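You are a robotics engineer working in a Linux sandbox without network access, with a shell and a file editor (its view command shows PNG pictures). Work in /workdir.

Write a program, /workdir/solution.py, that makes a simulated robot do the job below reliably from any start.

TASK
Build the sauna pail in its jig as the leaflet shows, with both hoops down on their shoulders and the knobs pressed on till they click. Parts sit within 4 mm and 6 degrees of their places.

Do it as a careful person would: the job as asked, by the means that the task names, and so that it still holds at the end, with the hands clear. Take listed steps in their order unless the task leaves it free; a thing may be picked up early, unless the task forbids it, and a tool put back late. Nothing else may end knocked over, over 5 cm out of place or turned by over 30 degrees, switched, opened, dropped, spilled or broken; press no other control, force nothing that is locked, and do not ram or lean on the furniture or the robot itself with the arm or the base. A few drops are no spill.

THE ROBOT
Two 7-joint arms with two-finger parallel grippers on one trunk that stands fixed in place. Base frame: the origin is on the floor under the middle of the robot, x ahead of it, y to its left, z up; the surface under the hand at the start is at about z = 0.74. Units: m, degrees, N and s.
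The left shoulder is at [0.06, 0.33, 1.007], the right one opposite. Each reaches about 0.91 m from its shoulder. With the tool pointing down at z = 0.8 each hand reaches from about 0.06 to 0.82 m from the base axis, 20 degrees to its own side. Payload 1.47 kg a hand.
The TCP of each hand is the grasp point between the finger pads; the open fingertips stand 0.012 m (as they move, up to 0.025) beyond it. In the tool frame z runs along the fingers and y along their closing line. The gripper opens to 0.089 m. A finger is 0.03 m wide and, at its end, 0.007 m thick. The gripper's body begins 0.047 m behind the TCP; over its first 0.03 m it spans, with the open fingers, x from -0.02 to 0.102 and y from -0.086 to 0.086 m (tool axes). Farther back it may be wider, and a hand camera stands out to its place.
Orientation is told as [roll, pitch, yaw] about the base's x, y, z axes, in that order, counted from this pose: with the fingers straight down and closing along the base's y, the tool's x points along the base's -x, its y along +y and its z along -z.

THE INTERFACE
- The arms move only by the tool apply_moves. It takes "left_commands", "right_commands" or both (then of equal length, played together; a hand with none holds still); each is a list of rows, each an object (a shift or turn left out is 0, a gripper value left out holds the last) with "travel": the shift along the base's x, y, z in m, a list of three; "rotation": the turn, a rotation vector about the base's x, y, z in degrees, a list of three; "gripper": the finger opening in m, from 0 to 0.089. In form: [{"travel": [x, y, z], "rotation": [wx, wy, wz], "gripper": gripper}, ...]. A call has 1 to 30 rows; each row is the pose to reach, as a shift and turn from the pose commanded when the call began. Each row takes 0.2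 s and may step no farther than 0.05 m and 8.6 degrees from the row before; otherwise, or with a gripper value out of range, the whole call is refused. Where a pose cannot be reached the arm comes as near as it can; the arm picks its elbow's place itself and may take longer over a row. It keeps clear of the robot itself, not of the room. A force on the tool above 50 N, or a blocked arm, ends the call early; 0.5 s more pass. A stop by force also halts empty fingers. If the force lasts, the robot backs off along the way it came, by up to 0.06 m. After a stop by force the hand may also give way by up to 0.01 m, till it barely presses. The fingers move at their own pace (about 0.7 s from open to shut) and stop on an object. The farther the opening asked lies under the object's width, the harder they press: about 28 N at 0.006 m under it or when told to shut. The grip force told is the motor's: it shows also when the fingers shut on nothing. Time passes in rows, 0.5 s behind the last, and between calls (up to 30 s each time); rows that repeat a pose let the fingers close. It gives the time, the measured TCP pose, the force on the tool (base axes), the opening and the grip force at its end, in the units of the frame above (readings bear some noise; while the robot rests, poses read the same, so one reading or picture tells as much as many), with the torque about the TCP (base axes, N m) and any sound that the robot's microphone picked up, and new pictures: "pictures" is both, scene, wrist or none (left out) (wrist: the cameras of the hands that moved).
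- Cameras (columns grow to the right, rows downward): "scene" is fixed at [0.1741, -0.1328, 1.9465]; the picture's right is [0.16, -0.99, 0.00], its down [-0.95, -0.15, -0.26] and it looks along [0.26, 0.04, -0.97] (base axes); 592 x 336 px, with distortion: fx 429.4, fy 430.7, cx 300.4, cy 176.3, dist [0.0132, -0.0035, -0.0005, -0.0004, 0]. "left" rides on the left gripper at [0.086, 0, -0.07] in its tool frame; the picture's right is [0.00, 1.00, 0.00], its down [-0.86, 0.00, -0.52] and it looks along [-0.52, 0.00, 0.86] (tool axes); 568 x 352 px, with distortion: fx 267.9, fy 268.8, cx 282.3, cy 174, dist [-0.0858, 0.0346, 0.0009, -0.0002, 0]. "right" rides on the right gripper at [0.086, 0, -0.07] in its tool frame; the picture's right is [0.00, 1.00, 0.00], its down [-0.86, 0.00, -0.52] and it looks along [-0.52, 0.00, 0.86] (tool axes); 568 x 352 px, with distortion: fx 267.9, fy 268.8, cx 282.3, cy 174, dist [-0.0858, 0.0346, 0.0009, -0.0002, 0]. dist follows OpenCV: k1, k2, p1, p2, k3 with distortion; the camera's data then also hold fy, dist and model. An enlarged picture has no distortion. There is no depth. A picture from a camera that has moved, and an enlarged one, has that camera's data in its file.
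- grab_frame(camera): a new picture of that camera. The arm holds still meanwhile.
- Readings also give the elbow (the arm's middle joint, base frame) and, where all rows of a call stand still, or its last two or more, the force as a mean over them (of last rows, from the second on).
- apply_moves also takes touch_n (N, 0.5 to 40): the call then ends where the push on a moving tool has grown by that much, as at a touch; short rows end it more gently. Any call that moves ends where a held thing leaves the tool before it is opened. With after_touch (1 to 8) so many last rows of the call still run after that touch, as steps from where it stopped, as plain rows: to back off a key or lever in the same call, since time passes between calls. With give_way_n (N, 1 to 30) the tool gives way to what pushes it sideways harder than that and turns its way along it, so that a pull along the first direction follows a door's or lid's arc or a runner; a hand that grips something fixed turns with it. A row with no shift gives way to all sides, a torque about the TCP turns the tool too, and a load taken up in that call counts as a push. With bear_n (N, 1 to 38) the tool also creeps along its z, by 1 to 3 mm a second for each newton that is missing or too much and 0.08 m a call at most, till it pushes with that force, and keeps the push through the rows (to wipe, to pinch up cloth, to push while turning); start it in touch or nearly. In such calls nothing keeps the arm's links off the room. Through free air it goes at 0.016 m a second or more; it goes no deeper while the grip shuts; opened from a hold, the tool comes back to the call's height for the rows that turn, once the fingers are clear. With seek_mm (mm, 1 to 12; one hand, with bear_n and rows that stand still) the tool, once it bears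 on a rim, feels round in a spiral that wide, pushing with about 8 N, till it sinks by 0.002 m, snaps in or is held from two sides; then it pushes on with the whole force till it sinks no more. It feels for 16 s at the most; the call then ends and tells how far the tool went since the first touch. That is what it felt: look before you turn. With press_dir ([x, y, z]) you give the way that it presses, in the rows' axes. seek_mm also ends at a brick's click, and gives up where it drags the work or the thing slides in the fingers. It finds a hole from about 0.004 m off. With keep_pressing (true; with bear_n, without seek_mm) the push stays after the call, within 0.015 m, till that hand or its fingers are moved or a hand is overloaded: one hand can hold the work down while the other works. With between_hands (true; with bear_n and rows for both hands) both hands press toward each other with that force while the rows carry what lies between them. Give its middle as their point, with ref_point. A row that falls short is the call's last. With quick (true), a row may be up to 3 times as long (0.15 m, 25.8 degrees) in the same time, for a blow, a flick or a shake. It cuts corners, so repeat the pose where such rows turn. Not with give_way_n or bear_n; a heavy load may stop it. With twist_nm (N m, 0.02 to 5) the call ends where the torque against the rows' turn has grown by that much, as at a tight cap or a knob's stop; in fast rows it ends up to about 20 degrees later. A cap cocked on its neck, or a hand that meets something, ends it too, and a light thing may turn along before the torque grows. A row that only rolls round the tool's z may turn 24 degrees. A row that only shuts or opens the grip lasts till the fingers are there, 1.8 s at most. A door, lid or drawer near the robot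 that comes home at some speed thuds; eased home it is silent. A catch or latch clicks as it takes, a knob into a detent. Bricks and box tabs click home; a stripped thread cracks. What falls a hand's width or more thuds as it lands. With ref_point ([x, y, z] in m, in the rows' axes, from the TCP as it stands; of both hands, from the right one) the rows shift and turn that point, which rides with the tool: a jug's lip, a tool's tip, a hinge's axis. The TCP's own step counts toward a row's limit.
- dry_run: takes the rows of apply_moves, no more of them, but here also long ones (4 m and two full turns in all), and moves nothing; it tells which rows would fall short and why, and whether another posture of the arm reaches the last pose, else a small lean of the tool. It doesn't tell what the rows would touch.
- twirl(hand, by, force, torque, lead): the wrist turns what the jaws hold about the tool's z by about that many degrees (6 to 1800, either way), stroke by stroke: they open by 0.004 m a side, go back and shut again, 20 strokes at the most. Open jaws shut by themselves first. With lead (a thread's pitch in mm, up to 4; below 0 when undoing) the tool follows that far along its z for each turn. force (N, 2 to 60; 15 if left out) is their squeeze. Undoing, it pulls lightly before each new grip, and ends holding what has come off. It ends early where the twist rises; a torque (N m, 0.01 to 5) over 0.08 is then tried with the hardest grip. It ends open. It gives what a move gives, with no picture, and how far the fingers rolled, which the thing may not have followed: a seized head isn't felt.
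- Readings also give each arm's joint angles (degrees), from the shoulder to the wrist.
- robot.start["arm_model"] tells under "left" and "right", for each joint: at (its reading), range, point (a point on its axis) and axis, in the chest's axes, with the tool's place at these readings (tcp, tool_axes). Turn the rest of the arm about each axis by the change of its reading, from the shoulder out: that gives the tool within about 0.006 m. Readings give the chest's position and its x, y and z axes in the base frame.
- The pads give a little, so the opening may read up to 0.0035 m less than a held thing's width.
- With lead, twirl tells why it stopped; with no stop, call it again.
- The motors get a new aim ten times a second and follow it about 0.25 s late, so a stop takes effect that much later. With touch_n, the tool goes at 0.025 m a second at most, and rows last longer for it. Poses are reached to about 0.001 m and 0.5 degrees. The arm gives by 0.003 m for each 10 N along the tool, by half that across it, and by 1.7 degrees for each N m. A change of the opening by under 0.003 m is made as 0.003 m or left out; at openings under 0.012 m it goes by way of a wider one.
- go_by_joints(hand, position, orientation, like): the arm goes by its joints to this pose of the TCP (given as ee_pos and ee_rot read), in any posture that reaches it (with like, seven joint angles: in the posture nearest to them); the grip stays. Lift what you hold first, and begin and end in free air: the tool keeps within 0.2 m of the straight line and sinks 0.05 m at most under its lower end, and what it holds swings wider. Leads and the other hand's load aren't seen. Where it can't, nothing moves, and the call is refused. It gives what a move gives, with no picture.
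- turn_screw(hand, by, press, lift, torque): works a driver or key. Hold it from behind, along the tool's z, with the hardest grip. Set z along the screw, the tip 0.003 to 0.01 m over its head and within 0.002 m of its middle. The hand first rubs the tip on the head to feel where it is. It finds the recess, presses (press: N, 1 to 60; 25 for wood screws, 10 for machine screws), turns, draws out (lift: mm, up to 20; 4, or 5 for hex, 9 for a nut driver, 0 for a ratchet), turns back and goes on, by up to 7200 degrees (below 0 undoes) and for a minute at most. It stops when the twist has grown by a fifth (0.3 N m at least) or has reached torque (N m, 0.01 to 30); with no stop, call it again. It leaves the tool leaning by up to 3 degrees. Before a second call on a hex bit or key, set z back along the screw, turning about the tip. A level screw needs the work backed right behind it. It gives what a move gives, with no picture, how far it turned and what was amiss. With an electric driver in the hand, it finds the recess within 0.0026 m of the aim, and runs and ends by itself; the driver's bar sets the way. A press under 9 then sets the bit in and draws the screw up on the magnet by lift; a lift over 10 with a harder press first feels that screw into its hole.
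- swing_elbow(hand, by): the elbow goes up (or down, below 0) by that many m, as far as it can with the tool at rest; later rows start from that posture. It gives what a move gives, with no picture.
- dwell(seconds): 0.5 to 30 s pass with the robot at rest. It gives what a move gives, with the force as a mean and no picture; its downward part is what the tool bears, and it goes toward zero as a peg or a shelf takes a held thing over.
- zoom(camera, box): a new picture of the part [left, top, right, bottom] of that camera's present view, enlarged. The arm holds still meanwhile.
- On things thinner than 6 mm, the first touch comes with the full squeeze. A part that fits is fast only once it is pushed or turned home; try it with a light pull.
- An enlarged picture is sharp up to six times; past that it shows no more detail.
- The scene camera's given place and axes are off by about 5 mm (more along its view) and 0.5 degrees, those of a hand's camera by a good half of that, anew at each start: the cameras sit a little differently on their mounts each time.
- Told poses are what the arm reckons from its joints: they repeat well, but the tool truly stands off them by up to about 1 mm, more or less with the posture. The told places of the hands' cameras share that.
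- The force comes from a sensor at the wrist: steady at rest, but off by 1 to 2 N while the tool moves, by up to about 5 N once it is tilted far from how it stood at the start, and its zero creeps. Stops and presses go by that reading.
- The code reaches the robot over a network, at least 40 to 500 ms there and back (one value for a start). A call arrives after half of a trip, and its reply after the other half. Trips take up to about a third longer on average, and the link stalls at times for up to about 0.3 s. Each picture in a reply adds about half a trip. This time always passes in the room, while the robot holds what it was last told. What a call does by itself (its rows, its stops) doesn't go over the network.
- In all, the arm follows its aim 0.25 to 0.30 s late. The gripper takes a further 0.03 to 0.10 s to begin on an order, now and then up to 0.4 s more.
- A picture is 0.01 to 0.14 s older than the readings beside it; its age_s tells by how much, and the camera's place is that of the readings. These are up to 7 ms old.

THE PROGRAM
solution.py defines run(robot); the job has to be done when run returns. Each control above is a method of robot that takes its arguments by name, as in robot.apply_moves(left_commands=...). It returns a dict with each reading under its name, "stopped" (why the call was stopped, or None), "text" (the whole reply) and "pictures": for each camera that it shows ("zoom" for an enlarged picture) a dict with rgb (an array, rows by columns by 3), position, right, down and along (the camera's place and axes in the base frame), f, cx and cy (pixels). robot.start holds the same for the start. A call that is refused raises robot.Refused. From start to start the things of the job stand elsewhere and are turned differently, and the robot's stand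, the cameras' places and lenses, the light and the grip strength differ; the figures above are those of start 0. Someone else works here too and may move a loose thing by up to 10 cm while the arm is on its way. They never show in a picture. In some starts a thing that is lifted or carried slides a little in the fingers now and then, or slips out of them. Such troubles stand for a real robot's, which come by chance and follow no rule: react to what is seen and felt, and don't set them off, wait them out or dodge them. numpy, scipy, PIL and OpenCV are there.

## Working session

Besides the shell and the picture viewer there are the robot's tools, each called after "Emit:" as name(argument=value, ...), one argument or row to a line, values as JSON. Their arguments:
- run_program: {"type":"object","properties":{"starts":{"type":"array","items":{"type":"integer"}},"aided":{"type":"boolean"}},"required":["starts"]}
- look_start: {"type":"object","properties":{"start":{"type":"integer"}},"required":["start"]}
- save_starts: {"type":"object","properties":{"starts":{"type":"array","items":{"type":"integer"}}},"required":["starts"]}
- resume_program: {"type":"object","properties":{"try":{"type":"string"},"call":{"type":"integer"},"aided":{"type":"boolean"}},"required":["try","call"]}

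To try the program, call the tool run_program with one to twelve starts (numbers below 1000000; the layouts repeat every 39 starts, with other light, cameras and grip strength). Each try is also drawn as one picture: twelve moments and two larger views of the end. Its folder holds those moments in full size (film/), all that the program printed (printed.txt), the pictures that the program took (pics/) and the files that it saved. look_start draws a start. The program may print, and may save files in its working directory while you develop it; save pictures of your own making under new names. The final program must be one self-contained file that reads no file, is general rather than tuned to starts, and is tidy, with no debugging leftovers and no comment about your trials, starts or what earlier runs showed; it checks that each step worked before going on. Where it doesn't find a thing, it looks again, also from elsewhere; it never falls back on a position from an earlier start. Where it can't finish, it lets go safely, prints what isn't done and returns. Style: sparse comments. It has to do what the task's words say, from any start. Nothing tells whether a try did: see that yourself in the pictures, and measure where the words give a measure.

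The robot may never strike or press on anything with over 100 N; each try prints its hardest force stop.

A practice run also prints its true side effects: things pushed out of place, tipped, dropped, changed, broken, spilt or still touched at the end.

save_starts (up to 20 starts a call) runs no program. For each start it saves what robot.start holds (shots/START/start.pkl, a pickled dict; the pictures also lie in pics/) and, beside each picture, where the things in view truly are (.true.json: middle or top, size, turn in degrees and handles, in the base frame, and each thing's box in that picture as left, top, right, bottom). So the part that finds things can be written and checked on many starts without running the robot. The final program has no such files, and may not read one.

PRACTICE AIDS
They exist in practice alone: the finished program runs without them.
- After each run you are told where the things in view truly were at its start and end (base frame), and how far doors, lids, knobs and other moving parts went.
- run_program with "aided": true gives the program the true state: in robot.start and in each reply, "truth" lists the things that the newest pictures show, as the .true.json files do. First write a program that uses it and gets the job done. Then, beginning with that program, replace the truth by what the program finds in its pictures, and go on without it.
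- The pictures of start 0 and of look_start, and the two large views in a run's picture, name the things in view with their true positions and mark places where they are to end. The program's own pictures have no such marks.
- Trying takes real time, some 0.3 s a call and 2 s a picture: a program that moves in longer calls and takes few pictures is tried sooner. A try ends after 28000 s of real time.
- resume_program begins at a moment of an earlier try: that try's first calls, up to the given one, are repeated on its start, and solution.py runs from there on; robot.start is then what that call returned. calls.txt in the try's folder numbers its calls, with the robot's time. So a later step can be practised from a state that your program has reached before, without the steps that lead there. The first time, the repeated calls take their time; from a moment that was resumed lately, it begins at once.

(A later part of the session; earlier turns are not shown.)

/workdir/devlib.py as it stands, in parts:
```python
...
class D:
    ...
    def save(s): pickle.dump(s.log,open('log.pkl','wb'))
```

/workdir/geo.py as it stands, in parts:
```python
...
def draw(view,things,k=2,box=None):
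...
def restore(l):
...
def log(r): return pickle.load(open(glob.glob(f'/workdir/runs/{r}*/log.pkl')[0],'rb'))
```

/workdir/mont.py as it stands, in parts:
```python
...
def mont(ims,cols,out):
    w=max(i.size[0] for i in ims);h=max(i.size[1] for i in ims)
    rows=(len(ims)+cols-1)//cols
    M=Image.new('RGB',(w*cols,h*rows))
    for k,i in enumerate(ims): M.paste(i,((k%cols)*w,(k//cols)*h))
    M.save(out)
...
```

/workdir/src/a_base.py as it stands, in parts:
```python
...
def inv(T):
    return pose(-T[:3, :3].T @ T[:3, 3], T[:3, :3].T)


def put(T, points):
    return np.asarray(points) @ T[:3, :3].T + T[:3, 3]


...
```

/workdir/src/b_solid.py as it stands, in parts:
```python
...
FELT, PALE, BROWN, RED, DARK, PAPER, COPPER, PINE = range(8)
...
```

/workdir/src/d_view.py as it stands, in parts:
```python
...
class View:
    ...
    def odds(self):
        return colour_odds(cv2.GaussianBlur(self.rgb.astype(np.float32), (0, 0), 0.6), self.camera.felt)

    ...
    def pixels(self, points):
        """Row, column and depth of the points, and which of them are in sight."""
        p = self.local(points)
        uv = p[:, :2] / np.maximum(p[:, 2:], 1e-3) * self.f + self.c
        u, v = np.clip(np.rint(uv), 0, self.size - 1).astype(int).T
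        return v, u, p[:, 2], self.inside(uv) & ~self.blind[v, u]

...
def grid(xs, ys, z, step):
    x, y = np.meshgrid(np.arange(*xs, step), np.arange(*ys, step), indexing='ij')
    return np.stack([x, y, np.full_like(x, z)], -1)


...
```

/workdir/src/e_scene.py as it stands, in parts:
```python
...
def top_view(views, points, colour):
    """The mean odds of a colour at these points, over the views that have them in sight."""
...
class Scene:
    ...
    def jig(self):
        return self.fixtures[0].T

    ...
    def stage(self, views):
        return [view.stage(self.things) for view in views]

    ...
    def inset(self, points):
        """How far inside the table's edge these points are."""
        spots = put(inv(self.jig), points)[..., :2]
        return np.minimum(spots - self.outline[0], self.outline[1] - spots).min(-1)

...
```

```bash
cd /workdir && cat src/h_look.py src/i_hand.py
```

```text
# ---------------------------------------------------------------- getting about and looking round

# Eye and target of the left camera, from the jig; the right one takes their mirror images.
SURVEY = (((-0.30, 0.10, 0.38), (-0.05, 0.12)), ((-0.26, 0.45, 0.38), (-0.03, 0.38)), ((-0.08, 0.66, 0.38), (0, 0.36)),
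          ((0.18, 0.48, 0.40), (0, 0.33)), ((-0.03, 0.30, 0.44), (0, 0.30)), ((0.19, 0.14, 0.40), (0, 0.14)),
          ((0.02, 0.00, 0.40), (0.12, 0.15)), ((-0.14, -0.06, 0.38), (-0.06, 0.20)))
SIDE = {'left': 1, 'right': -1}


class Looker:
    """Moves the arms through the free air above the table and keeps the scene up to date."""

    def __init__(self, robot):
        self.rig, self.scene = Rig(robot), Scene()
        self.parked, self.views = set(), []
        self.held = self.origin = None

    def rise(self, hand):
        """Takes the hand from wherever it is up to the free air."""
        rig = self.rig
        tool = rig.tool(hand)
        drop = tool[2, 3] - put(tool, self.outline(hand))[:, 2].min()
        if tool[2, 3] - drop < CEILING - 0.01:
            lane = next(Planner(rig.arm, self.scene).lanes(hand, [tool], rig.joints(hand), drop), None)
            rig.move(hand, *(lane[0][1:] if lane else [pose([*tool[:2, 3], CEILING + drop], tool[:3, :3])]))

    def outline(self, hand):
        """The corners of the gripper and of what it holds, in the tool's frame."""
        corners = gripper(self.rig.opening(hand)).corners
        return np.r_[corners, put(self.held.T, self.held.solid.corners)] if self.held else corners

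    def travel(self, hand, T, q, detours=3):
        for other in HANDS:
            if other != hand and other not in self.parked:
                self.park(other)
        self.rise(hand)
        self.swing(hand, T, q, detours)

    def swing(self, hand, T, q, detours=3):
        """By the joints to a pose in the free air, by way of higher ones where the hand would dip."""
        rig, arm = self.rig, self.rig.arm[hand]
        self.parked.discard(hand)
        postures = np.linspace(rig.joints(hand), q, 21)
        path = arm.forward(postures)[0]
        dips = CEILING - (path[:, 2, :3] @ self.outline(hand).T).min(1) - path[:, 2, 3]
        i = 3 + dips[3:-3].argmax()
        if dips[i] > 0.035 and detours:
            drop = path[i][2, 3] - CEILING + dips[i] + 0.02
            for corners, posture in Planner(rig.arm, self.scene).lanes(hand, [path[i]], postures[i], drop):
                self.swing(hand, corners[-1], posture, detours - 1)
                return self.swing(hand, T, q, detours - 1)
        stopped = rig.swing(hand, T, q)
        if stopped:
            raise Mishap(stopped)

    def park(self, hand):
        T = pose([0.25, 0.6 * SIDE[hand], 1.15], rz(-40 * SIDE[hand]) @ DOWN)
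        self.rise(hand)
        self.swing(hand, T, self.rig.arm[hand].postures(T)[0][0])
        self.parked.add(hand)

    def look(self, hand, eye, target):
        """Brings the hand's camera near the eye point, aimed at the target; tells whether it got there."""
        arm = self.rig.arm[hand]
        inward = unit((arm.point[0] - eye) * [1, 1, 0])
        ways = itertools.product((0, 0.04, 0.08, 0.12, 0.16, -0.04, -0.08, -0.12), (0, 20, -20, 45, -45, 80, -80, 120, -120, 180))
        tools = np.array([aimed(eye + pull * inward, target, roll)
                          for pull, roll in sorted(ways, key=lambda way: 1500 * abs(way[0]) + abs(way[1]))])
        for T, q, ok in zip(tools, *arm.postures(tools)):
            corners = put(T, gripper(0.089).corners)
            apart = np.linalg.norm((corners - arm.point[0])[:, :2], axis=1).min()
            if ok and arm.slack(q) > 10 and corners[:, 2].min() > CEILING - 0.009 and apart > 0.14:
                try:
                    self.travel(hand, T, q)
                except Mishap:
                    continue
                self.rig.rest()
                return True
        return False

    def find_jig(self):
        views = []
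        for hand, eye, target in (('left', (0.33, 0, 1.25), (0.5, -0.07)), ('left', (0.5, 0.12, 1.22), (0.5, -0.07)),
                                  ('left', (0.4, 0.3, 1.25), (0.5, 0.25)), ('right', (0.4, -0.3, 1.25), (0.5, -0.3)),
                                  ('right', (0.55, -0.1, 1.2), (0.65, 0))):
            if self.look(hand, np.array(eye), (*target, TABLE)):
                views.append(self.rig.picture(hand))
            if len(views) > 1 and self.scene.find_jig(views):
                return
        raise Mishap('the jig was not found')

    def survey(self, turned, more=False):
        """Pictures from all round, afresh or in addition to the last ones. The first also set the cameras right."""
        rig, scene = self.rig, self.scene
        first, centre = scene.outline is None, scene.jig[:3, 3]
        ring = centre + np.r_[circle(105, 0), circle(105, 32)] * MM
        self.views, close = self.views if more else [], []
        for hand in sorted(HANDS, key=lambda hand: hand in self.parked):
            mirror = np.array([1, SIDE[hand], 1])
            if rig.opening(hand) < 0.08:
                self.rise(hand)
                rig.grip(hand, 0.089)
            for k, (eye, target) in enumerate(SURVEY):
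                target = np.array([*target, 0])
                if self.look(hand, centre + mirror * (target + rz(turned) @ (eye - target)), centre + mirror * target):
                    self.views.append(rig.picture(hand))
                    if first and k in (0, 5):
                        close.append(rig.picture(hand, ring))
            for angle in (-130, -40, 50, 140) if first else ():
                if self.look(hand, centre + mirror * (rz(angle) @ [0.13, 0, 0.365]), centre + 0.03 * UP):
                    close.append(rig.picture(hand, ring))
        scene.loose, cameras = [], list(rig.cameras.values())
        del scene.fixtures[3:]
        if first:
            scene.fit_jig(close, (6, 4, 3), cameras, 0)
            scene.find_table(self.views)
        scene.find_racks(self.views)
        if first:
            scene.find_heading(close)
            scene.fit_jig(close + self.views, (3, 2, 1.5), cameras)
            for rack in scene.fixtures[3:]:
                refine([rack], scene.stage(self.views), (3, 3, 0, 0, 0, 2), (2, 1.5))
            scene.fit_jig(close + self.views, (1.5, 1), cameras)
        scene.find_leaflet(self.views)
        scene.measure_built(self.views, register=False)
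        scene.find_parts(self.views)

    def glance(self, hand):
        """A wide picture; a mishap if it shows that things have moved."""
        self.rig.rest()
        view = self.rig.picture(hand)
        change = self.scene.changed(view)
        if change:
            raise Mishap(change)
        return view


# ---------------------------------------------------------------- handling parts

class Handler(Looker):
    """Picks parts up, measures how they sit in the fingers, and puts them down."""

    def approach(self, visit):
        """Brings the open hand to just short of a visit's pose, with a look on the way and one there."""
        (_, back, top, gate), q = visit.empty
        self.travel(visit.hand, gate, q)
        views = [self.glance(visit.hand)]
        self.rig.go(visit.hand, top, back, grip=visit.grasp.opening + 0.02)
        return views + [self.glance(visit.hand)]

    def close_on(self, hand, tool, grasp):
        """Moves the fingers in round a part and shuts them."""
        rig = self.rig
        rig.arrive(hand, tool @ pose(-STAND_OFF * UP), grip=grasp.opening)
        rig.move(hand, tool, step=0.005, touch_n=5)
        if gap(rig.tool(hand), tool)[0] < 0.004:
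            rig.arrive(hand, tool)
            rig.grip(hand, 0)
        print('  grip', rig.opening(hand), rig.force(hand), np.round(gap(rig.tool(hand), tool), 4))  # DEV
        if not grasp.holds(rig.opening(hand)):
            self.scene.blocked.append(tool)
            self.withdraw(hand, grasp.opening)
            raise Mishap('the fingers missed a part')

    def withdraw(self, hand, opening):
        self.rig.grip(hand, max(opening, 0.013))
        self.rig.move(hand, self.rig.tool(hand) @ pose(-STAND_OFF * UP), step=0.01)

    def pick(self, thing, visit):
        """Takes the part as planned; tells False if a close look shows that the plan no longer fits."""
        rig, scene, hand = self.rig, self.scene, visit.hand
        views, planned = self.approach(visit), thing.T
        scene.recheck(thing, views)
        tool = thing.T @ inv(planned) @ visit.tool
        print('  pick', round(thing.quality, 2), round(thing.cover, 2), np.round(gap(tool, visit.tool), 4))  # DEV
        self.note('pick', views[-1].stage(scene.things))  # DEV
        distance, angle = gap(tool, visit.tool)
        if thing.quality < 0.15 or thing.cover < 0.2 or distance > 0.005 or angle > 8:
            rig.go(hand, *visit.empty[0][2:])
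            if thing.quality < 0.2 or thing.cover < 0.2:
                raise Mishap(f'a {NAMES[thing.kind]} is not where it seemed to be')
            return False
        self.close_on(hand, shifted(tool, max(0, scene.table - lowest(tool, gripper(visit.grasp.width))) * UP), visit.grasp)
        scene.loose.remove(thing)
        self.held, self.origin = Thing(thing.kind, inv(visit.grasp.T)), visit
        rig.go(hand, shifted(tool, 0.03 * UP), step=0.006)
        rig.go(hand, *visit.loaded[0][2:])
        return True

    def tool_for(self, T):
        """The tool pose that puts the held part at T."""
        return T @ inv(self.held.T)

    def part_pose(self, hand):
        return self.rig.tool(hand) @ self.held.T

    def carry(self, visit, height):
        """Brings the held part over its spot, at most this high above it, and tells how high that is."""
        corners, q = visit.loaded
        height = min(height, corners[2][2, 3] - visit.tool[2, 3])
        self.travel(visit.hand, corners[-1], q)
        self.rig.go(visit.hand, corners[2], self.tool_for(shifted(visit.spot, height * UP)))
        return height

    def inspect(self, hand, *points):
        """Measures how the part sits in the fingers, where it may have slid or turned; gives the view."""
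        rig, held = self.rig, self.held
        rig.rest()
        view = rig.picture(hand, np.concatenate([put(self.part_pose(hand), held.solid.corners), *points]))
        pads = view.tool @ pose(0.016 * UP)
        down = pads[:3, :3] @ unit(-pads[2, :3] * [1, 0, 1])
        parts = [Thing(held.kind, shifted(pads @ pose(R=ry(swing)) @ inv(pads) @ view.tool @ held.T, slide * down))
                 for slide in (0, 0.005, 0.01) for swing in (0, 8, -8)]
        for part in parts:
            view.stage(self.scene.things + [part])
            part.quality = refine([part], [view], (2, 0.5, 2, 1, 3, 1), (3, 2, 1, 0.6), pads, most=200)
        part = max(parts, key=lambda part: part.quality + 0.03 * (part is parts[0]))
        view.stage(self.scene.things + [part])
        d = inv(pads) @ part.T @ inv(view.tool @ held.T) @ pads  # DEV
        print('  held', round(part.quality, 2), parts.index(part), (d[:3, 3] / MM).round(1), rotvec(d[:3, :3]).round(1))  # DEV
        self.note('held', view)  # DEV
        if part.quality < 0.21:
            raise Mishap(f'the {NAMES[held.kind]} does not sit in the fingers as it should')
        held.T = inv(view.tool) @ part.T
        return view

    def sight(self, view, targets, goal):
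        """The goal, moved by as much as the things round it seem shifted from here."""
        copies = [Thing(thing.kind, thing.T) for thing in targets]
        view.stage([thing for thing in view.staged if thing not in targets] + copies)
        quality = refine(copies, [view], (1.5, 1.5, 0, 0, 0, 0.1), (2, 1, 0.6), goal, most=max(60, 600 // len(copies)))
        print('  target', round(quality, 2), ((inv(goal) @ copies[0].T @ inv(targets[0].T) @ goal)[:3, 3] / MM).round(1))  # DEV
        self.note('target', view)  # DEV
        return copies[0].T @ inv(targets[0].T) @ goal if quality > 0.15 else goal

    def lower(self, hand, T, touch=4, step=0.0015):
        """Moves the held part to T, or till it touches; tells how far above T it ends."""
        stopped = self.rig.move(hand, self.tool_for(T), step=step, touch_n=touch)
        if not self.origin.grasp.holds(self.rig.opening(hand)):
            raise Mishap(f'the {NAMES[self.held.kind]} slipped out')
        print('  lower', bool(stopped), ((inv(T) @ self.part_pose(hand))[:3, 3] / MM).round(1))  # DEV
        return self.part_pose(hand)[2, 3] - T[2, 3]

    def release(self, visit, T):
        thing, self.held = Thing(self.held.kind, T), None
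        self.withdraw(visit.hand, visit.grasp.width + 0.008)
        return thing

    def insert(self, visit, targets, rim, aside=(0, 0)):
        """Stands the held stave in a groove or slot whose edges are `rim` above its floor.

        It comes down clear of its neighbours, by `aside`, and moves in between them just over the rim.
        """
        rig, hand = self.rig, visit.hand
        height = self.carry(visit, 0.145 if np.any(aside) else rim + 0.03)
        for attempt, x in enumerate(np.array([0, 0.7, -0.7, 0, 1.4, -1.4, 0]) * MM):
            if attempt % 3 == 0:
                rig.go(hand, shifted(rig.tool(hand), (visit.spot[2, 3] + height - self.part_pose(hand)[2, 3]) * UP), step=0.01)
                goal = self.sight(self.inspect(hand, put(visit.spot, circle(45, 20) * MM)), targets, visit.spot)
                wide = np.multiply(aside, 1 + attempt / 3)
                rig.arrive(hand, self.tool_for(goal @ pose([*wide, height])))
                clear = self.lower(hand, goal @ pose([*wide, rim + 0.004]), step=0.005) < 0.003
            if clear:
                rig.arrive(hand, self.tool_for(goal @ pose([x, 0, rim + 0.003])), step=0.002)
                above = self.lower(hand, goal @ pose([x, 0, -0.004])) - 0.004
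                if 0.0015 < above < rim - 0.006:
                    above = self.lower(hand, goal @ pose([x, 0, -0.006]), touch=12) - 0.006
                if above < 0.005:
                    return self.release(visit, visit.spot)
        raise Mishap('a stave would not go in')

    def set_down(self, visit):
        """Lays the held part on whatever is at the spot."""
        self.carry(visit, 0.03)
        self.lower(visit.hand, shifted(visit.spot, -0.006 * UP), touch=3, step=0.002)
        return self.release(visit, visit.spot)

    def put_aside(self, visit):
        """Leaves the held part at a stop on its way: in a rack, or on the table."""
        racks = [thing for thing in self.scene.fixtures if thing.kind == 'rack'
                 and thing.solid.distance(put(inv(thing.T), visit.spot[None, :3, 3]))[0] < 0.003]
        if racks and self.held.kind in STAVES and tilt(visit.spot) < 3:
            thing = self.insert(visit, racks, 0.0166)
        else:
            thing = self.set_down(visit)
        thing.quality = 0.4
        self.scene.loose.append(thing)
        self.rig.go(visit.hand, *visit.empty[0][2:])

    def let_go(self):
        """After a mishap: puts back what is still held, and takes the hands up."""
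        rig = self.rig
        if self.held and self.origin.grasp.holds(rig.opening(self.origin.hand)):
            hand = self.origin.hand
            try:
                self.set_down(self.origin)
            except Mishap:
                if self.origin.grasp.holds(rig.opening(hand)):
                    drop = lowest(self.part_pose(hand), self.held.solid) - self.scene.table + 0.005
                    rig.move(hand, shifted(rig.tool(hand), -drop * UP), step=0.005, touch_n=3)
                    self.release(self.origin, None)
        self.held = None
        for hand in HANDS:
            self.rise(hand)

    def move_on(self, things, goals, shun=None):
        """Picks up one of these parts. Gives the visit at a goal, or None if it had to go to a stop first."""
        self.mark()  # DEV
        choice = Planner(self.rig.arm, self.scene, shun).choose(things, goals)
        if not choice:
            return False
        stops, thing, pick, place = choice
        print(thing.kind, 'stops', stops, pick.hand, thing.middle.round(3), 'tilt', round(tilt(thing.T)), 'tool', round(180 - tilt(pick.tool)), round(180 - tilt(place.tool)), 'w', pick.grasp.width, round(pick.cost, 1), round(place.cost, 1), 'to', place.spot[:3, 3].round(3))  # DEV
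        if self.pick(thing, pick):
            if not stops:
                return place
            self.put_aside(place)

    def make_room(self, things):
        """Moves the nearest neighbour of one of these parts well away from it; tells whether there was one."""
        pairs = [(cKDTree(thing.skin()).query(other.skin()[::5])[0].min(), i, j)
                 for i, thing in enumerate(things) for j, other in enumerate(self.scene.loose) if other is not thing]
        return any(self.move_on([self.scene.loose[j]], [], things[i]) is None
                   for distance, i, j in sorted(pairs)[:6] if distance < ELBOW_ROOM)

    def fetch(self, kind, goals):
        """Gets a part of this kind into a hand that can fit it, and gives that hand's visit at a goal."""
        scene = self.scene
        for _ in range(16):
            things = [thing for thing in scene.loose if thing.kind == kind]
            across = [thing for thing in scene.loose if scene.on_jig(thing)]
            if not things:
                raise Mishap(f'no {NAMES[kind]} is in sight')
            if len(across) > 1 or across and across[0] not in things:
                things, place = across, self.move_on(across, [])
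            else:
                things = across or things
                place = self.move_on(things, goals)
            if place:
                return place
            if place is False and not self.make_room(things):
                break
        raise Mishap(f'no way was found to bring a {NAMES[kind]} to the jig')
```

```bash
cd /workdir && cat src/j_job.py dev.py geo.py x1.py tx.py; cat mk.sh
```

```text
# ---------------------------------------------------------------- building the pail

SLOTS = (0, 7, 13, 8, 12, 9, 11, 10, 1, 6, 2, 5, 3, 4)
HOLE = (APOTHEM + PEG_X) * MM
PEG_HEIGHT = (TALL_HEIGHT - NECK_TOP) * MM
SEARCH = np.r_[[[0, 0, 0]], circle(1.5, 0, 6), circle(3, 0, 10)] * MM


class Builder(Handler):

    def slot(self, k):
        return self.scene.jig @ pose(R=rz(90 + k * PITCH)) @ pose(np.array([APOTHEM, 0, GROOVE_FLOOR]) * MM)

    def places(self):
        """Each part's kind and pose in the finished pail, in the leaflet's order."""
        def over(height, x=0.0):
            return self.scene.jig @ pose(R=rz(90)) @ pose([x, 0, (GROOVE_FLOOR + height) * MM])
        return [('short' if k % 7 else 'tall', self.slot(k)) for k in SLOTS] + \
               [(kind, over(SHOULDER[kind])) for kind in HOOPS] + [('bar', over(NECK_TOP))] + \
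               [('knob', over(NECK_TOP + BAR_HEIGHT, x)) for x in (HOLE, -HOLE)]

    def built_at(self, kind, T):
        return next((t for t in self.scene.built if t.kind == kind and gap(t.T, T)[0] < 0.015), None)

    def done(self, kind, T):
        thing = self.built_at(kind, T)
        return bool(thing and thing.seated)

    def staves(self):
        return [thing for thing in self.scene.built if thing.kind in STAVES]

    def confirm(self, thing, visit):
        """Counts a part that was just let go as built, and checks that it stands where it should."""
        scene = self.scene
        scene.built.append(thing)
        self.rig.rest()
        view = self.rig.picture(visit.hand)
        seen = Thing(thing.kind, thing.T)
        view.stage(scene.things[:scene.things.index(thing)] + scene.loose + [seen])
        quality = refine([seen], [view], (1, 1, 1, 1.5, 2, 1), (3, 2, 1), thing.T)
        print('  placed', round(quality, 2), ((inv(thing.T) @ seen.T)[:3, 3] / MM).round(1), rotvec((inv(thing.T) @ seen.T)[:3, :3]).round(1))  # DEV
        self.note('placed', view)  # DEV
        self.rig.go(visit.hand, *visit.empty[0][2:])
        if quality < 0.12 or not fits(seen, thing.T):
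            raise Mishap(f'a {NAMES[thing.kind]} does not seem to be in its place')

    def examine(self):
        """Looks at the pail from three sides and measures each part in it."""
        rig, scene = self.rig, self.scene
        self.mark('examine')  # DEV
        centre, views = scene.jig[:3, 3], []
        hand = min(HANDS, key=lambda hand: hand in self.parked)
        self.rise(hand)
        rig.grip(hand, 0.089)
        for angle in (180, 60, -60, 120, -120):
            if len(views) < 3 and self.look(hand, centre + rz(angle * SIDE[hand]) @ [0.2, 0, 0.39], centre + 0.11 * UP):
                views.append(rig.picture(hand, centre + np.r_[circle(101, 25), circle(75, 190)] * MM))
        if len(views) < 2:
            raise Mishap('the pail could not be looked at')
        count = len(scene.built)
        scene.measure_built(views)
        for view in views:  # DEV
            self.note('examine', view)  # DEV
        print('examined', [(t.kind[0], round(t.quality, 2), round(t.cover, 2), (put(inv(T) @ t.T, t.solid.middle * [1, 1, 2]) / MM - t.solid.middle * [1, 1, 2] / MM).round(1).tolist()) for k, T in self.places() for t in [self.built_at(k, T)] if t])  # DEV
        if len(scene.built) < count:
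            raise Mishap('a part of the pail is not in its place')

    def visit_to(self, thing, spot, grasps, cost=lambda visit: 0):
        """The best visit of an empty hand to a part of the pail."""
        planner = Planner(self.rig.arm, self.scene)
        visits = [visit for hand in HANDS for found in planner.visits(hand, thing, spot, grasps).values() for visit in found]
        for visit in sorted(visits, key=lambda v: v.cost + v.grasp.cost + cost(v) + 0.5 * (v.hand in self.parked)):
            planner.passable(visit, thing)
            if visit.empty:
                return visit
        raise Mishap(f'a {NAMES[thing.kind]} in the pail is out of reach')

    def fit_stave(self, kind, place):
        neighbours = [side for side in (1, -1) for thing in self.staves()
                      if 0.02 < side * put(inv(place), thing.T[:3, 3])[1] < 0.04 and gap(place, thing.T)[0] < 0.04]
        visit = self.fetch(kind, [place])
        aside = (0.008, -0.0015 * sum(neighbours)) if neighbours else (0, 0)
        self.confirm(self.insert(visit, self.scene.fixtures[:2], 0.0216, aside), visit)

    def straighten(self):
        """Stands up the staves that lean out so far that a hoop would catch on them."""
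        for _ in range(3):
            self.examine()
            leaning = [(self.built_at(kind, T), T) for kind, T in self.places()[:14]]
            leaning = [(stave, T) for stave, T in leaning
                       if put(inv(T) @ stave.T, [0, 0, min(2 * stave.solid.middle[2], NECK_TOP * MM)])[0] > 0.0016]
            for stave, T in leaning:
                print('straighten', stave.kind)  # DEV
                visit = self.visit_to(stave, T, [grasp for grasp in GRASPS[stave.kind] if grasp.final])
                self.approach(visit)
                self.close_on(visit.hand, T @ pose(R=ry(-0.3)) @ visit.grasp.T, visit.grasp)
                self.withdraw(visit.hand, visit.grasp.opening)
                self.rig.go(visit.hand, *visit.empty[0][2:])
                stave.T = T
            if not leaning:
                return

    def set_hoop(self, kind, place):
        """The fingers don't fit between hoop and staves, so the hoop is let go at their top and slides down."""
        rig, scene = self.rig, self.scene
        self.straighten()
        visit = self.fetch(kind, [scene.jig @ pose([0, 0, 0.131])])
        hand, height = visit.hand, self.carry(visit, 0.095)
        for y in np.array([0, 0, 2, -2, 3.5, -3.5]) * MM:
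            goal = self.sight(self.inspect(hand), self.staves(), visit.spot)
            rig.arrive(hand, self.tool_for(shifted(goal, [0, y, height])))
            self.lower(hand, shifted(goal, [0, y, 0]), step=0.004)
            self.inspect(hand)
            if tilt(self.part_pose(hand)) < 3 and self.part_pose(hand)[2, 3] < goal[2, 3] + 0.003:
                rig.arrive(hand, self.tool_for(goal))
                self.mark('drop')  # DEV
                scene.built.append(self.release(visit, place))
                rig.go(hand, *visit.empty[0][2:])
                return scene.built[-1]
            rig.go(hand, shifted(rig.tool(hand), (goal[2, 3] + height - self.part_pose(hand)[2, 3]) * UP), step=0.01)
        raise Mishap(f'the {NAMES[kind]} would not go over the staves')

    def fit_hoop(self, kind, place):
        hoop = next((thing for thing in self.scene.built if thing.kind == kind), None) or self.set_hoop(kind, place)
        for off in (0, 0, 100, -100, 0):
            self.examine()
            hoop.seated = fits(hoop, place)
            if hoop.seated:
                return
            self.press_hoop(hoop, place, off)
        raise Mishap(f'the {NAMES[kind]} would not go down')

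    def press_hoop(self, hoop, place, off):
        """Pushes a hoop down with the shut fingers, this many degrees round from its highest point."""
        rig = self.rig
        toward = heading(-hoop.T[:, 2]) + off
        visit = self.visit_to(hoop, hoop.T, PRESSES[hoop.kind], lambda v: abs(wrap(heading(v.spot[:, 0]) - toward)) / 8)
        print('press', hoop.kind, round(toward), round(heading(visit.spot[:, 0])))  # DEV
        self.approach(visit)
        rig.grip(visit.hand, 0)
        rig.go(visit.hand, visit.tool @ pose(-0.01 * UP), step=0.01)
        seated = pose(place[:3, 3], rz(heading(visit.spot[:, 0]))) @ visit.grasp.T
        rig.move(visit.hand, visit.tool, shifted(seated, -0.005 * UP), step=0.002, touch_n=15)
        print('  pressed to', (rig.tool(visit.hand)[:3, 3] - seated[:3, 3]).round(4) / MM)  # DEV
        rig.go(visit.hand, *visit.empty[0][1:])
        hoop.T = place

    def find_pegs(self, visit, height):
        """The tops of both pegs, seen past the held bar from either side of it; the one under the camera first."""
        rig, hand, views = self.rig, visit.hand, []
        talls = sorted((t for t in self.staves() if t.kind == 'tall'), key=lambda t: -t.middle @ rig.tool(hand)[:3, 0])
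        for y in (0.058, -0.058):
            rig.move(hand, self.tool_for(visit.spot @ pose([0, y, height])))
            views.append(self.inspect(hand, put(visit.spot, box(-80, 80, -14, 14, -25, 25)).reshape(-1, 3) * MM))
        pegs = []
        for tall in talls:
            necks = [Thing('neck', tall.T @ pose(R=rx(a) @ ry(b))) for a, b in ((0, 0), (1, 0), (-1, 0), (0, 1), (0, -1))]
            for neck in necks:
                for view in views:
                    view.stage([t for t in self.scene.things if t is not tall] + [neck, Thing('bar', view.tool @ self.held.T)])
                neck.quality = refine([neck], views, (0, 0, 0.5, 1.5, 1.5, 1), (2.5, 1.5, 1, 0.6), tall.T, most=200)
            neck = max(necks, key=lambda neck: neck.quality)
            pegs.append(put(neck.T, np.array([PEG_X, 0, TALL_HEIGHT]) * MM))
            print('  peg', round(neck.quality, 2), (put(inv(visit.spot), pegs[-1]) / MM).round(1))  # DEV
        return pegs

    def fit_bar(self, kind, place):
        """One hole goes on its peg first, and draws that peg along while the other hole is brought over the other."""
        rig = self.rig
        visit = self.fetch(kind, [place])
        hand, height = visit.hand, self.carry(visit, 0.045)
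        first, second = self.find_pegs(visit, height)
        way = np.sign((first - second) @ visit.spot[:3, 0])

        def across(a, b):
            x = unit(a - b) * way
            y = unit(np.cross(UP, x))
            return pose(a - way * HOLE * x, np.array([x, y, np.cross(x, y)]).T)

        rig.go(hand, self.tool_for(across(first + 0.015 * UP, second + 0.015 * UP)))
        self.inspect(hand)
        for offset in SEARCH:
            rig.arrive(hand, self.tool_for(across(first + offset + 0.003 * UP, second + 0.012 * UP)), step=0.004)
            if self.lower(hand, across(first + offset - 0.005 * UP, second + 0.004 * UP), touch=2.5, step=0.001) < 0.002:
                break
        else:
            raise Mishap('the handle bar would not go on the first peg')
        for offset in SEARCH:
            drawn = second + offset + 2 * HOLE * unit(first - second - offset)
            rig.arrive(hand, self.tool_for(across(drawn - 0.006 * UP, second + offset + 0.003 * UP)), step=0.002)
            if self.lower(hand, across(drawn - 0.012 * UP, second + offset - 0.005 * UP), touch=3, step=0.001) < 0.002:
                break
        else:
            raise Mishap('the handle bar would not go on the second peg')
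        self.lower(hand, shifted(visit.spot, -0.004 * UP), touch=8)
        self.confirm(self.release(visit, visit.spot), visit)

    def set_knob(self, place):
        """Leaves a knob loose on its peg."""
        rig = self.rig
        visit = self.fetch('knob', [place])
        hand, height = visit.hand, self.carry(visit, 0.035)
        holders = [t for t in self.scene.built if t.kind == 'bar' or t.kind == 'tall' and gap(t.T, place)[0] < 0.2]
        for attempt, offset in enumerate(SEARCH):
            if attempt % 7 == 0:
                rig.go(hand, self.tool_for(shifted(visit.spot, height * UP)), step=0.005)
                goal = self.sight(self.inspect(hand, put(place, circle(30, -10) * MM)), holders, visit.spot)
            rig.arrive(hand, self.tool_for(shifted(goal, offset + 0.014 * UP)), step=0.005)
            if self.lower(hand, shifted(goal, offset - 0.002 * UP), touch=3, step=0.001) < 0.008:
                self.confirm(self.release(visit, goal), visit)
                return self.scene.built[-1]
        raise Mishap('a knob would not go on its peg')

    def fit_knob(self, kind, place):
        """The knob would slide in the grip, so the shut fingers press on its top."""
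        rig, clicks = self.rig, self.rig.clicks
        knob = self.built_at(kind, place) or self.set_knob(place)
        if rig.clicks == clicks:
            self.mark('press')  # DEV
            visit = self.visit_to(knob, levelled(knob.T), PRESSES[kind])
            view = self.approach(visit)[-1].stage(self.scene.things)
            tool = self.sight(view, [t for t in self.scene.built if t.kind == 'bar' or t is knob], visit.spot) @ visit.grasp.T
            rig.grip(visit.hand, 0)
            rig.arrive(visit.hand, tool, step=0.01)
            rig.press(visit.hand, shifted(tool, -0.014 * UP), 39)
            rig.move(visit.hand, *visit.empty[0][1:])
        knob.seated = rig.clicks > clicks
        if not knob.seated:
            raise Mishap('a knob did not click')

    def take_stock(self, attempt):
        scene = self.scene
        self.mark('stock')  # DEV
        if not scene.fixtures:
            self.park('left')
            self.find_jig()
        self.survey((0, 20, -20)[attempt % 3])
        if scene.missing():
            print('missing', scene.missing())  # DEV
            self.survey((-25, -20, 0)[attempt % 3], more=True)
        for kind, place in self.places():
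            for thing in [t for t in scene.loose if t.kind == kind]:
                if scene.encircles(thing) if kind in HOOPS else fits(thing, place):
                    scene.loose.remove(thing)
                    scene.built.append(thing)
        print('stock', len(scene.built), 'built; missing', scene.missing(), [(t.kind, t.middle.round(3).tolist(), round(tilt(t.T)), round(t.quality, 2), round(t.cover, 2)) for t in scene.loose if tilt(t.T) > 1])  # DEV

    def undone(self):
        """The places that have no part yet, or one that is off."""
        if not self.scene.fixtures:
            return [(kind, None) for kind in self.scene.missing()]
        return [(kind, T) for kind, T in self.places() if not self.done(kind, T) or not fits(self.built_at(kind, T), T, 4)]

    def build(self):
        steps = {'short': self.fit_stave, 'tall': self.fit_stave, 'wide': self.fit_hoop, 'narrow': self.fit_hoop,
                 'bar': self.fit_bar, 'knob': self.fit_knob}
        best, stuck = 0, 0
        for attempt in range(25):
            try:
                self.let_go()
                self.take_stock(attempt)
                for kind, place in self.places():
                    if not self.done(kind, place):
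                        steps[kind](kind, place)
                return self.examine()
            except Mishap as mishap:
                print(f'Looking again: {mishap}.')
            best, stuck = max(best, len(self.scene.built)), 0 if len(self.scene.built) > best else stuck + 1
            if stuck > 4:
                return

    def finish(self):
        self.let_go()
        for hand in HANDS:
            with contextlib.suppress(Mishap):
                self.park(hand)
        undone = [NAMES[kind] for kind, _ in self.undone()]
        print('Not in place: ' + ', '.join(undone) + '.' if undone else 'The pail is built.')


def run(robot):
    builder = Builder(robot)
    try:
        builder.build()
    finally:
        builder.finish()


import pickle,traceback,time
np.set_printoptions(suppress=True,legacy='1.25')
def _draw(view,k=1.5):
    im=cv2.resize(view.rgb,None,fx=k,fy=k,interpolation=cv2.INTER_CUBIC)
    for t in view.staged:
        i,o=visible_edges(t,view,500)
        if len(i)==0: continue
        uv=(view.project(put(t.T,t.solid.edge[i]))+0.5)*k-0.5
        for p,q in zip(uv,o): cv2.circle(im,(int(p[0]*16),int(p[1]*16)),13,(0,255,0) if q else (0,120,255),-1,cv2.LINE_AA,4)
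    return im
_N=[0];_LOG=[];_CALLS=[0]
def _note(self,tag,view):
    _N[0]+=1;cv2.imwrite(f'n{_N[0]:03d}_{tag}.jpg',_draw(view)[...,::-1])
Looker.note=_note
def _state(b):
    S=b.scene;f=lambda ts:[(t.kind,t.T,t.quality,t.cover) for t in ts]
    return dict(fixtures=f(S.fixtures),built=f(S.built),loose=f(S.loose),outline=S.outline,seated=[t.seated for t in S.built],parked=set(b.parked),held=b.held and f([b.held]),
                cams={h:dict(c.__dict__,mounts=list(c.mounts[:40]),swatches=list(c.swatches)) for h,c in b.rig.cameras.items()})
class _Spy:
    def __init__(s,r): s.r=r;s.start=r.start;s.Refused=r.Refused;s.n=0;s.texts=[]
    def __getattr__(s,k):
        def f(**a):
            s.n+=1;o=getattr(s.r,k)(**a);s.texts.append((s.n,k,{x:y for x,y in a.items()},o['text']));return o
        return f
RESUME=None
def _restore(b,st):
    def f(ts):
        out=[]
        for k,T,q,c in ts: t=Thing(k,T);t.quality,t.cover=q,c;out.append(t)
        return out
    S=b.scene;S.fixtures,S.built,S.loose,S.outline=f(st['fixtures']),f(st['built']),f(st['loose']),st['outline']
    for t,x in zip(S.built,st.get('seated',[True]*19)): t.seated=x
    b.parked=set(st['parked']);b.held=f(st['held'])[0] if st['held'] else None
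    for h,c in b.rig.cameras.items(): c.__dict__.update(st['cams'][h])
    b.__dict__.update(st.get('extra',{}))
def run(robot):
    spy=_Spy(robot)
    if RESUME:
        D=pickle.load(open(f'/workdir/runs/{RESUME[0]}/marks.pkl','rb'));spy.start={**D['start'],**robot.start};spy.n=RESUME[1]
    b=Builder(spy);rig=b.rig;ov=rig.view;marks={}
    if RESUME: _restore(b,D['marks'][RESUME[1]])
    def view(name,picture):
        _LOG.append(dict(cam=name,pic=picture,n=spy.n,st={k:v for k,v in rig.now.items() if k not in('pictures','truth','text')},tag='',state=_state(b) if b.scene.outline is not None else None))
        return ov(name,picture)
    def mark(what=''):
        marks[spy.n]=_state(b);print(f'@{spy.n}',what,end=' ')
    rig.view=view;b.mark=mark
    import io,sys
    out=io.StringIO()
    try:
        with contextlib.redirect_stdout(out): MAIN(b)
    except Exception:
        print(traceback.format_exc()[-500:]);print(spy.texts[-1][3][:500])
    open('dev.txt','w').write(out.getvalue())
    import re
    ls=[re.sub(r'^.*?Looking again: ','',l)[:45] for l in out.getvalue().splitlines() if 'Looking again' in l]
    print([(l,len(list(g))) for l,g in itertools.groupby(ls)][:8]);print(out.getvalue().splitlines()[-1][-150:])
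    print('clock',rig.now['clock'],'cpu',round(time.process_time()))
    pickle.dump(_LOG,open('log.pkl','wb'));pickle.dump(dict(start={k:v for k,v in spy.start.items() if k!='pictures'},marks=marks,texts=spy.texts),open('marks.pkl','wb'))
def MAIN(b):
    try: b.build()
    finally: b.finish()
import glob,pickle,json,time,sys,os
for f in sorted(glob.glob('/workdir/src/*.py')): exec(compile(open(f).read(),f,'exec'))
from PIL import Image
from mont import mont
def draw(view,things,k=2,box=None):
    im=cv2.resize(view.rgb,None,fx=k,fy=k,interpolation=cv2.INTER_CUBIC)
    if view.label is None: view.stage(things)
    for t in things:
        i,o=visible_edges(t,view,1500)
        if len(i)==0: continue
        uv=(view.project(put(t.T,t.solid.edge[i]))+0.5)*k-0.5
        for p,q in zip(uv,o): cv2.circle(im,(int(p[0]*16),int(p[1]*16)),int(5*k+3),(0,255,0) if q else (0,120,255),-1,cv2.LINE_AA,4)
    return Image.fromarray(im)
def tool(l,h): return pose(l['st'][h+'_ee_pos'],Rotation.from_euler('xyz',l['st'][h+'_ee_rot'],degrees=True).as_matrix()@DOWN)
def load(f,tags=None):
    L=[l for l in pickle.load(open(f,'rb')) if l['cam']!='scene' and (tags is None or l['tag'] in tags)]
    C={h:Camera(h) for h in HANDS}
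    V=[]
    for l in L:
        v=View(l['pic'],C[l['cam']],tool(l,l['cam']),l['st'][l['cam']+'_grip_width']);v.tag=l['tag'];V.append(v)
    return L,V,C
def truth(s):
    T={}
    for c in ('scene','left','right'):
        for t in json.load(open(f'/workdir/shots/{s%39}/pics/000_{c}.true.json'))['things']: T[(t['name'],tuple(t['centre']))]=t
    return list(T.values())
KIND={'short pale stave':'short','tall brown stave':'tall','wide copper hoop':'wide','narrow copper hoop':'narrow','pail handle bar':'bar','handle knob':'knob'}
def tthing(t):
    k=KIND[t['name']];S=SOLIDS[k]
    return Thing(k,pose([*t['centre'][:2],0.74],rz(t['yaw']))@pose([-S.middle[0],0,0]))
def restore(l):
    st=l['state'];S=Scene();C={h:Camera(h) for h in HANDS}
    def f(ts):
        out=[]
        for k,T,q,c in ts: t=Thing(k,T);t.quality,t.cover=q,c;out.append(t)
        return out
    S.fixtures,S.built,S.loose,S.outline=f(st['fixtures']),f(st['built']),f(st['loose']),st['outline']
    for h,c in C.items(): c.__dict__.update(st['cams'][h]);c.mounts=list(c.mounts);c.swatches=list(c.swatches)
    v=View(l['pic'],C[l['cam']],tool(l,l['cam']),l['st'][l['cam']+'_grip_width'])
    return S,v,(f(st['held'])[0] if st['held'] else None)
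def log(r): return pickle.load(open(glob.glob(f'/workdir/runs/{r}*/log.pkl')[0],'rb'))

RESUME=('013_start3',553)
def MAIN(b):
    for t,(k,T) in zip(b.scene.built,b.places()): t.T=T
    b.take_stock=lambda a: None if a==0 else Builder.take_stock(b,a)
    try: b.build()
    finally: b.finish()
import pickle,sys,glob,re
D=pickle.load(open(glob.glob(f'/workdir/runs/{sys.argv[1]}/marks.pkl')[0],'rb'))
for n,k,a,t in D['texts']:
    if int(sys.argv[2])<=n<=int(sys.argv[3]):
        h='left' if 'left_commands' in a or a.get('hand')=='left' else 'right' if 'right_commands' in a or a.get('hand')=='right' else (sys.argv[4] if len(sys.argv)>4 else 'left')
        rows=a.get(h+'_commands',[])
        s=' | '.join(l.replace(h+'_','') for l in t.splitlines() if (l.startswith(h) and 'joint' not in l and 'elbow' not in l) or not l.startswith(('left','right','chest','clock')))
        print(n,k,h,len(rows),[round(x*1000,1) for x in rows[-1]['travel']] if rows else '',{x:y for x,y in a.items() if 'comm' not in x and x not in('like','hand','position','orientation')},s[:int(sys.argv[5]) if len(sys.argv)>5 else 330])
cd /workdir; cat src/*.py dev.py $1 > solution.py; python -c "import solution"
```

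```bash
cd /workdir && cut -c1-260 runs/022_start82/dev.txt | head -40; cat > c1.py <<'E'
from geo import *
L=log(sys.argv[1]);out=[]
for i,l in enumerate(L):
    if l['state'] is None or 'dist' not in l['pic'] or not l['state']['loose']: continue
    S,v,h=restore(l)
    if h: continue
    v.stage(S.things)
    ground=S.ground(v)
    bare=(v.label<0)&~v.blind&(v.rgb[...,2]<235)&(S.inset(ground)>0.02)
    bare=cv2.erode(np.uint8(bare),None,iterations=4)&(put(inv(S.fixtures[-1].T),ground)[...,0]<-0.03)
    st=cv2.erode(bare&np.uint8(v.odds[PALE]//2+v.odds[RED]//2>100),None)
    if st.sum()>100:
        print(i,l['n'],st.sum())
        im=np.array(draw(v,S.things,1));im[st>0]=(255,0,255)
        if len(out)<4:
            f=f'v/c{len(out)}.png';Image.fromarray(np.hstack([v.rgb,im])).save(f);out.append(f)
mont('v/a.png',1,out) if out else None
E
cat mont.py; python c1.py 022_start82 | head -30
```

```text
@0 stock missing ['short']
stock 0 built; missing [] []
@134  tall stops 0 left [0.626 0.201 0.839] tilt 0 tool 0 0 w 0.009000000000000001 0.0 0.0 to [0.582 0.038 0.75 ]
Looking again: something has turned up.
@141 stock stock 0 built; missing [] [('bar', [0.524, 0.275, 0.747], 8, 0.44, 2.95)]
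@191  tall stops 0 left [0.626 0.199 0.84 ] tilt 0 tool 0 0 w 0.009000000000000001 0.0 0.0 to [0.582 0.038 0.75 ]
Looking again: something has turned up.
@199 stock stock 0 built; missing [] []
@249  tall stops 0 left [ 0.445 -0.146  0.839] tilt 0 tool 0 0 w 0.009000000000000001 0.0 0.0 to [0.582 0.038 0.75 ]
Looking again: something has turned up.
@257 stock stock 0 built; missing [] []
@307  tall stops 0 left [0.626 0.199 0.84 ] tilt 0 tool 0 0 w 0.009000000000000001 0.0 0.0 to [0.582 0.038 0.75 ]
Looking again: something has turned up.
@315 stock stock 0 built; missing [] []
@365  tall stops 0 left [0.626 0.199 0.84 ] tilt 0 tool 0 0 w 0.009000000000000001 0.0 0.0 to [0.582 0.038 0.75 ]
Looking again: something has turned up.
Not in place: tall stave, tall stave, short stave, short stave, short stave, short stave, short stave, short stave, short stave, short stave, short stave, short stave, short stave, short stave, wide hoop, narrow hoop, handle bar, knob, knob.
import sys,pickle,numpy as np
from PIL import Image
def mont(ims,cols,out):
    w=max(i.size[0] for i in ims);h=max(i.size[1] for i in ims)
    rows=(len(ims)+cols-1)//cols
    M=Image.new('RGB',(w*cols,h*rows))
    for k,i in enumerate(ims): M.paste(i,((k%cols)*w,(k//cols)*h))
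    M.save(out)
if __name__=='__main__':
    mont([Image.open(f) for f in sys.argv[3:]],int(sys.argv[2]),sys.argv[1])
33 97 215
34 100 688
35 103 162
47 140 200
56 170 135
65 198 192
80 246 175
82 253 121
83 256 170
101 314 165
119 372 153Traceback (most recent call last):
  File "/workdir/c1.py", line 17, in <module>
    mont('v/a.png',1,out) if out else None
    ~~~~^^^^^^^^^^^^^^^^^
  File "/workdir/mont.py", line 4, in mont
    w=max(i.size[0] for i in ims);h=max(i.size[1] for i in ims)
  File "/workdir/mont.py", line 4, in <genexpr>
    w=max(i.size[0] for i in ims);h=max(i.size[1] for i in ims)
          ^^^^^^
AttributeError: 'str' object has no attribute 'size'
```

```bash
cd /workdir && sed -i "s/if st.sum()>100:/if st.sum()>150 and i in (47,65,101):/; s/^mont('v\/a.png',1,out).*/mont([Image.open(f) for f in out],1,'v\/a.png')/" c1.py && python c1.py 022_start82
```

```text
47 140 200
65 198 192
101 314 165
```

View /workdir/v/a.png

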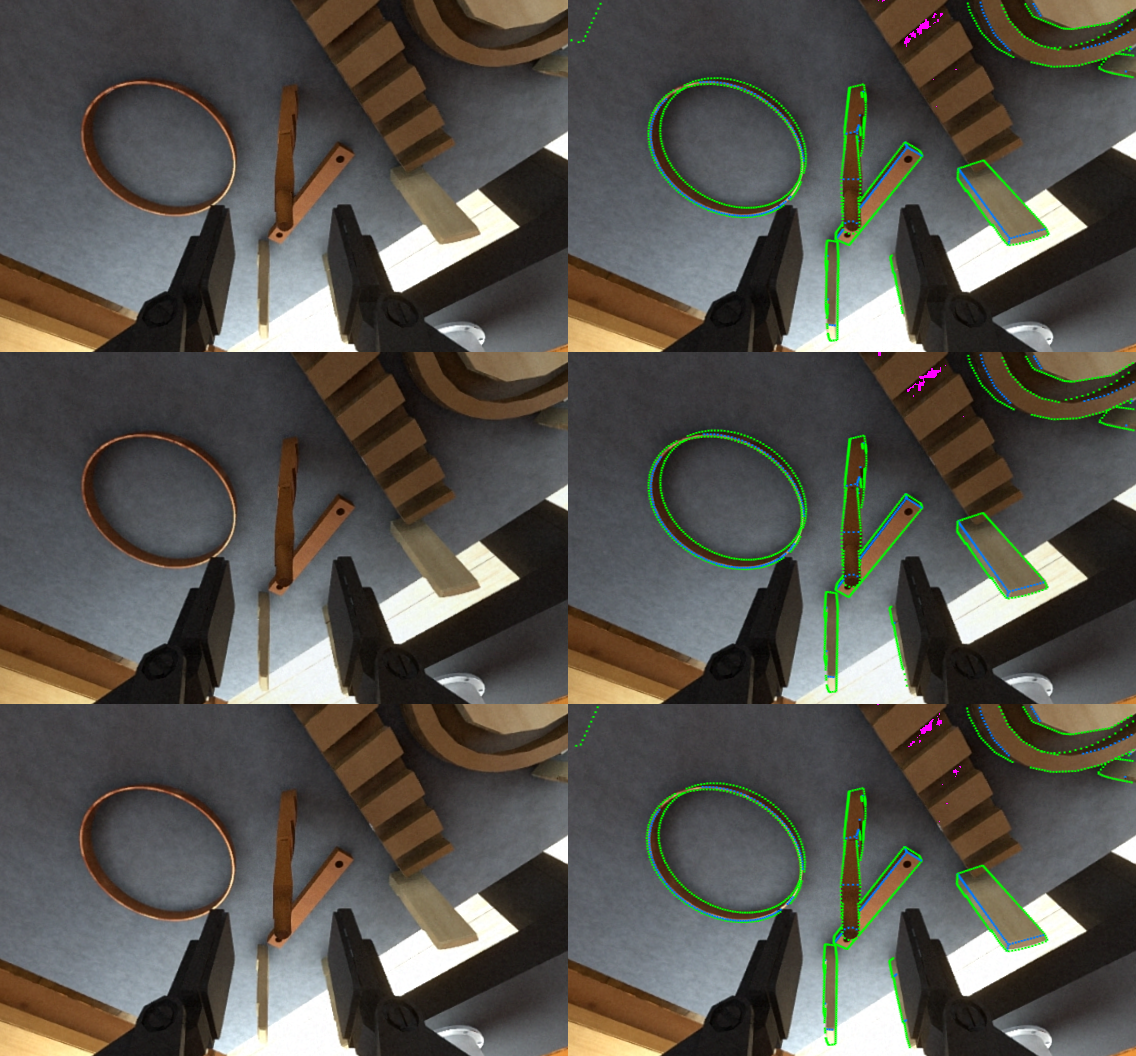

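```bash
cd /workdir && cat > c2.py <<'E'
from geo import *
L=log(sys.argv[1]);out=[]
l=[l for l in L if l['state'] and l['state']['loose']][0]
S,_,_=restore(l)
print([t.kind for t in S.fixtures],S.outline)
V=[]
for m in L:
    if m['n']>=l['n']: break
    if 'dist' in m['pic']:
        V.append(restore({**m,'state':l['state']})[1])
V=V[2:18]
print(len(V),V[0].camera.felt)
step,(x,y)=0.004,S.jig[:2,3]
points=grid((x-0.36,x+0.36),(y-0.5,y+0.5),S.table+0.02,step)
ims=[top_view(V,points,c) for c in (BROWN,FELT,RED,DARK,PALE)]
rgb=np.zeros(points.shape);n=np.zeros(points.shape[:2])+.01
for v in V:
    a,b,_,seen=v.pixels(points.reshape(-1,3));rgb+=(v.rgb[a,b]*seen[:,None]).reshape(points.shape);n+=seen.reshape(n.shape)
ims=[np.uint8(rgb/n[...,None])]+[np.uint8(np.repeat(i[...,None],3,2)*255) for i in ims]
mont([Image.fromarray(cv2.resize(i[::-1,::-1],None,fx=2,fy=2)) for i in ims],2,'v/a.png')
E
python c2.py 022_start82; cat src/c_tints.py | cut -c1-200 | tail -30
```

```text
['base', 'rim', 'floor', 'rack', 'rack', 'leaflet'] (array([-0.21273439, -0.68965101]), array([0.36326569, 0.69434906]))
16 [-0.05129337  0.04255962  4.7095304 ]
    (PAPER, 0.20, (0.070, -0.100, 0.30), (0.022, 0.020, 0.19), (-0.52, -0.48, 0.38)),
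)
TINT_LOW, TINT_STEP, TINT_BINS = np.float32([-0.3, -1.1, -2.6]), np.float32([0.015, 0.015, 0.1]), (90, 90, 40)


@functools.cache
def tint_table():
    cells = TINT_LOW + np.indices(TINT_BINS).reshape(3, -1).T * TINT_STEP
    odds = np.zeros((6, len(cells)))
    for colour, share, mean, spread_, (a, b, c) in TINTS:
        C = np.array([[1, a, b], [a, 1, c], [b, c, 1]])
        z = (cells - mean) / spread_
        far = (z @ np.linalg.inv(C) * z).sum(1)
        odds[colour] += share / np.prod(spread_) / np.sqrt(np.linalg.det(C)) * (1 + far / 6) ** -4.5
    return (255 * odds / odds.sum(0)).astype(np.uint8)


def tints(rgb):
    logs = np.log(np.asarray(rgb, np.float32) + 8)
    return np.stack([logs[..., 0] - logs[..., 1], logs[..., 2] - logs[..., 1], logs[..., 1]], -1)


def colour_odds(rgb, felt):
    """For each class of colour, how likely (0 to 255) each pixel belongs to it; copper glints, and pine in shade looks brown."""
    cell = np.rint((tints(rgb) - felt - TINT_LOW) / TINT_STEP).astype(np.int32)
    odds = tint_table().take(np.ravel_multi_index(np.moveaxis(cell, -1, 0), TINT_BINS, mode='clip'), 1)
    glare = (rgb[..., 0] > 248) & (rgb[..., 1] > 235)
    odds[PALE, glare], odds[PAPER, glare] = 220, np.minimum(odds[PAPER, glare], 150)
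    glint = np.uint8(np.clip((rgb[..., 0] - 190) * 8, 0, 255))
    return np.r_[odds, [np.maximum(odds[RED], glint), cv2.add(odds[PALE], odds[BROWN] // 3)]]
```

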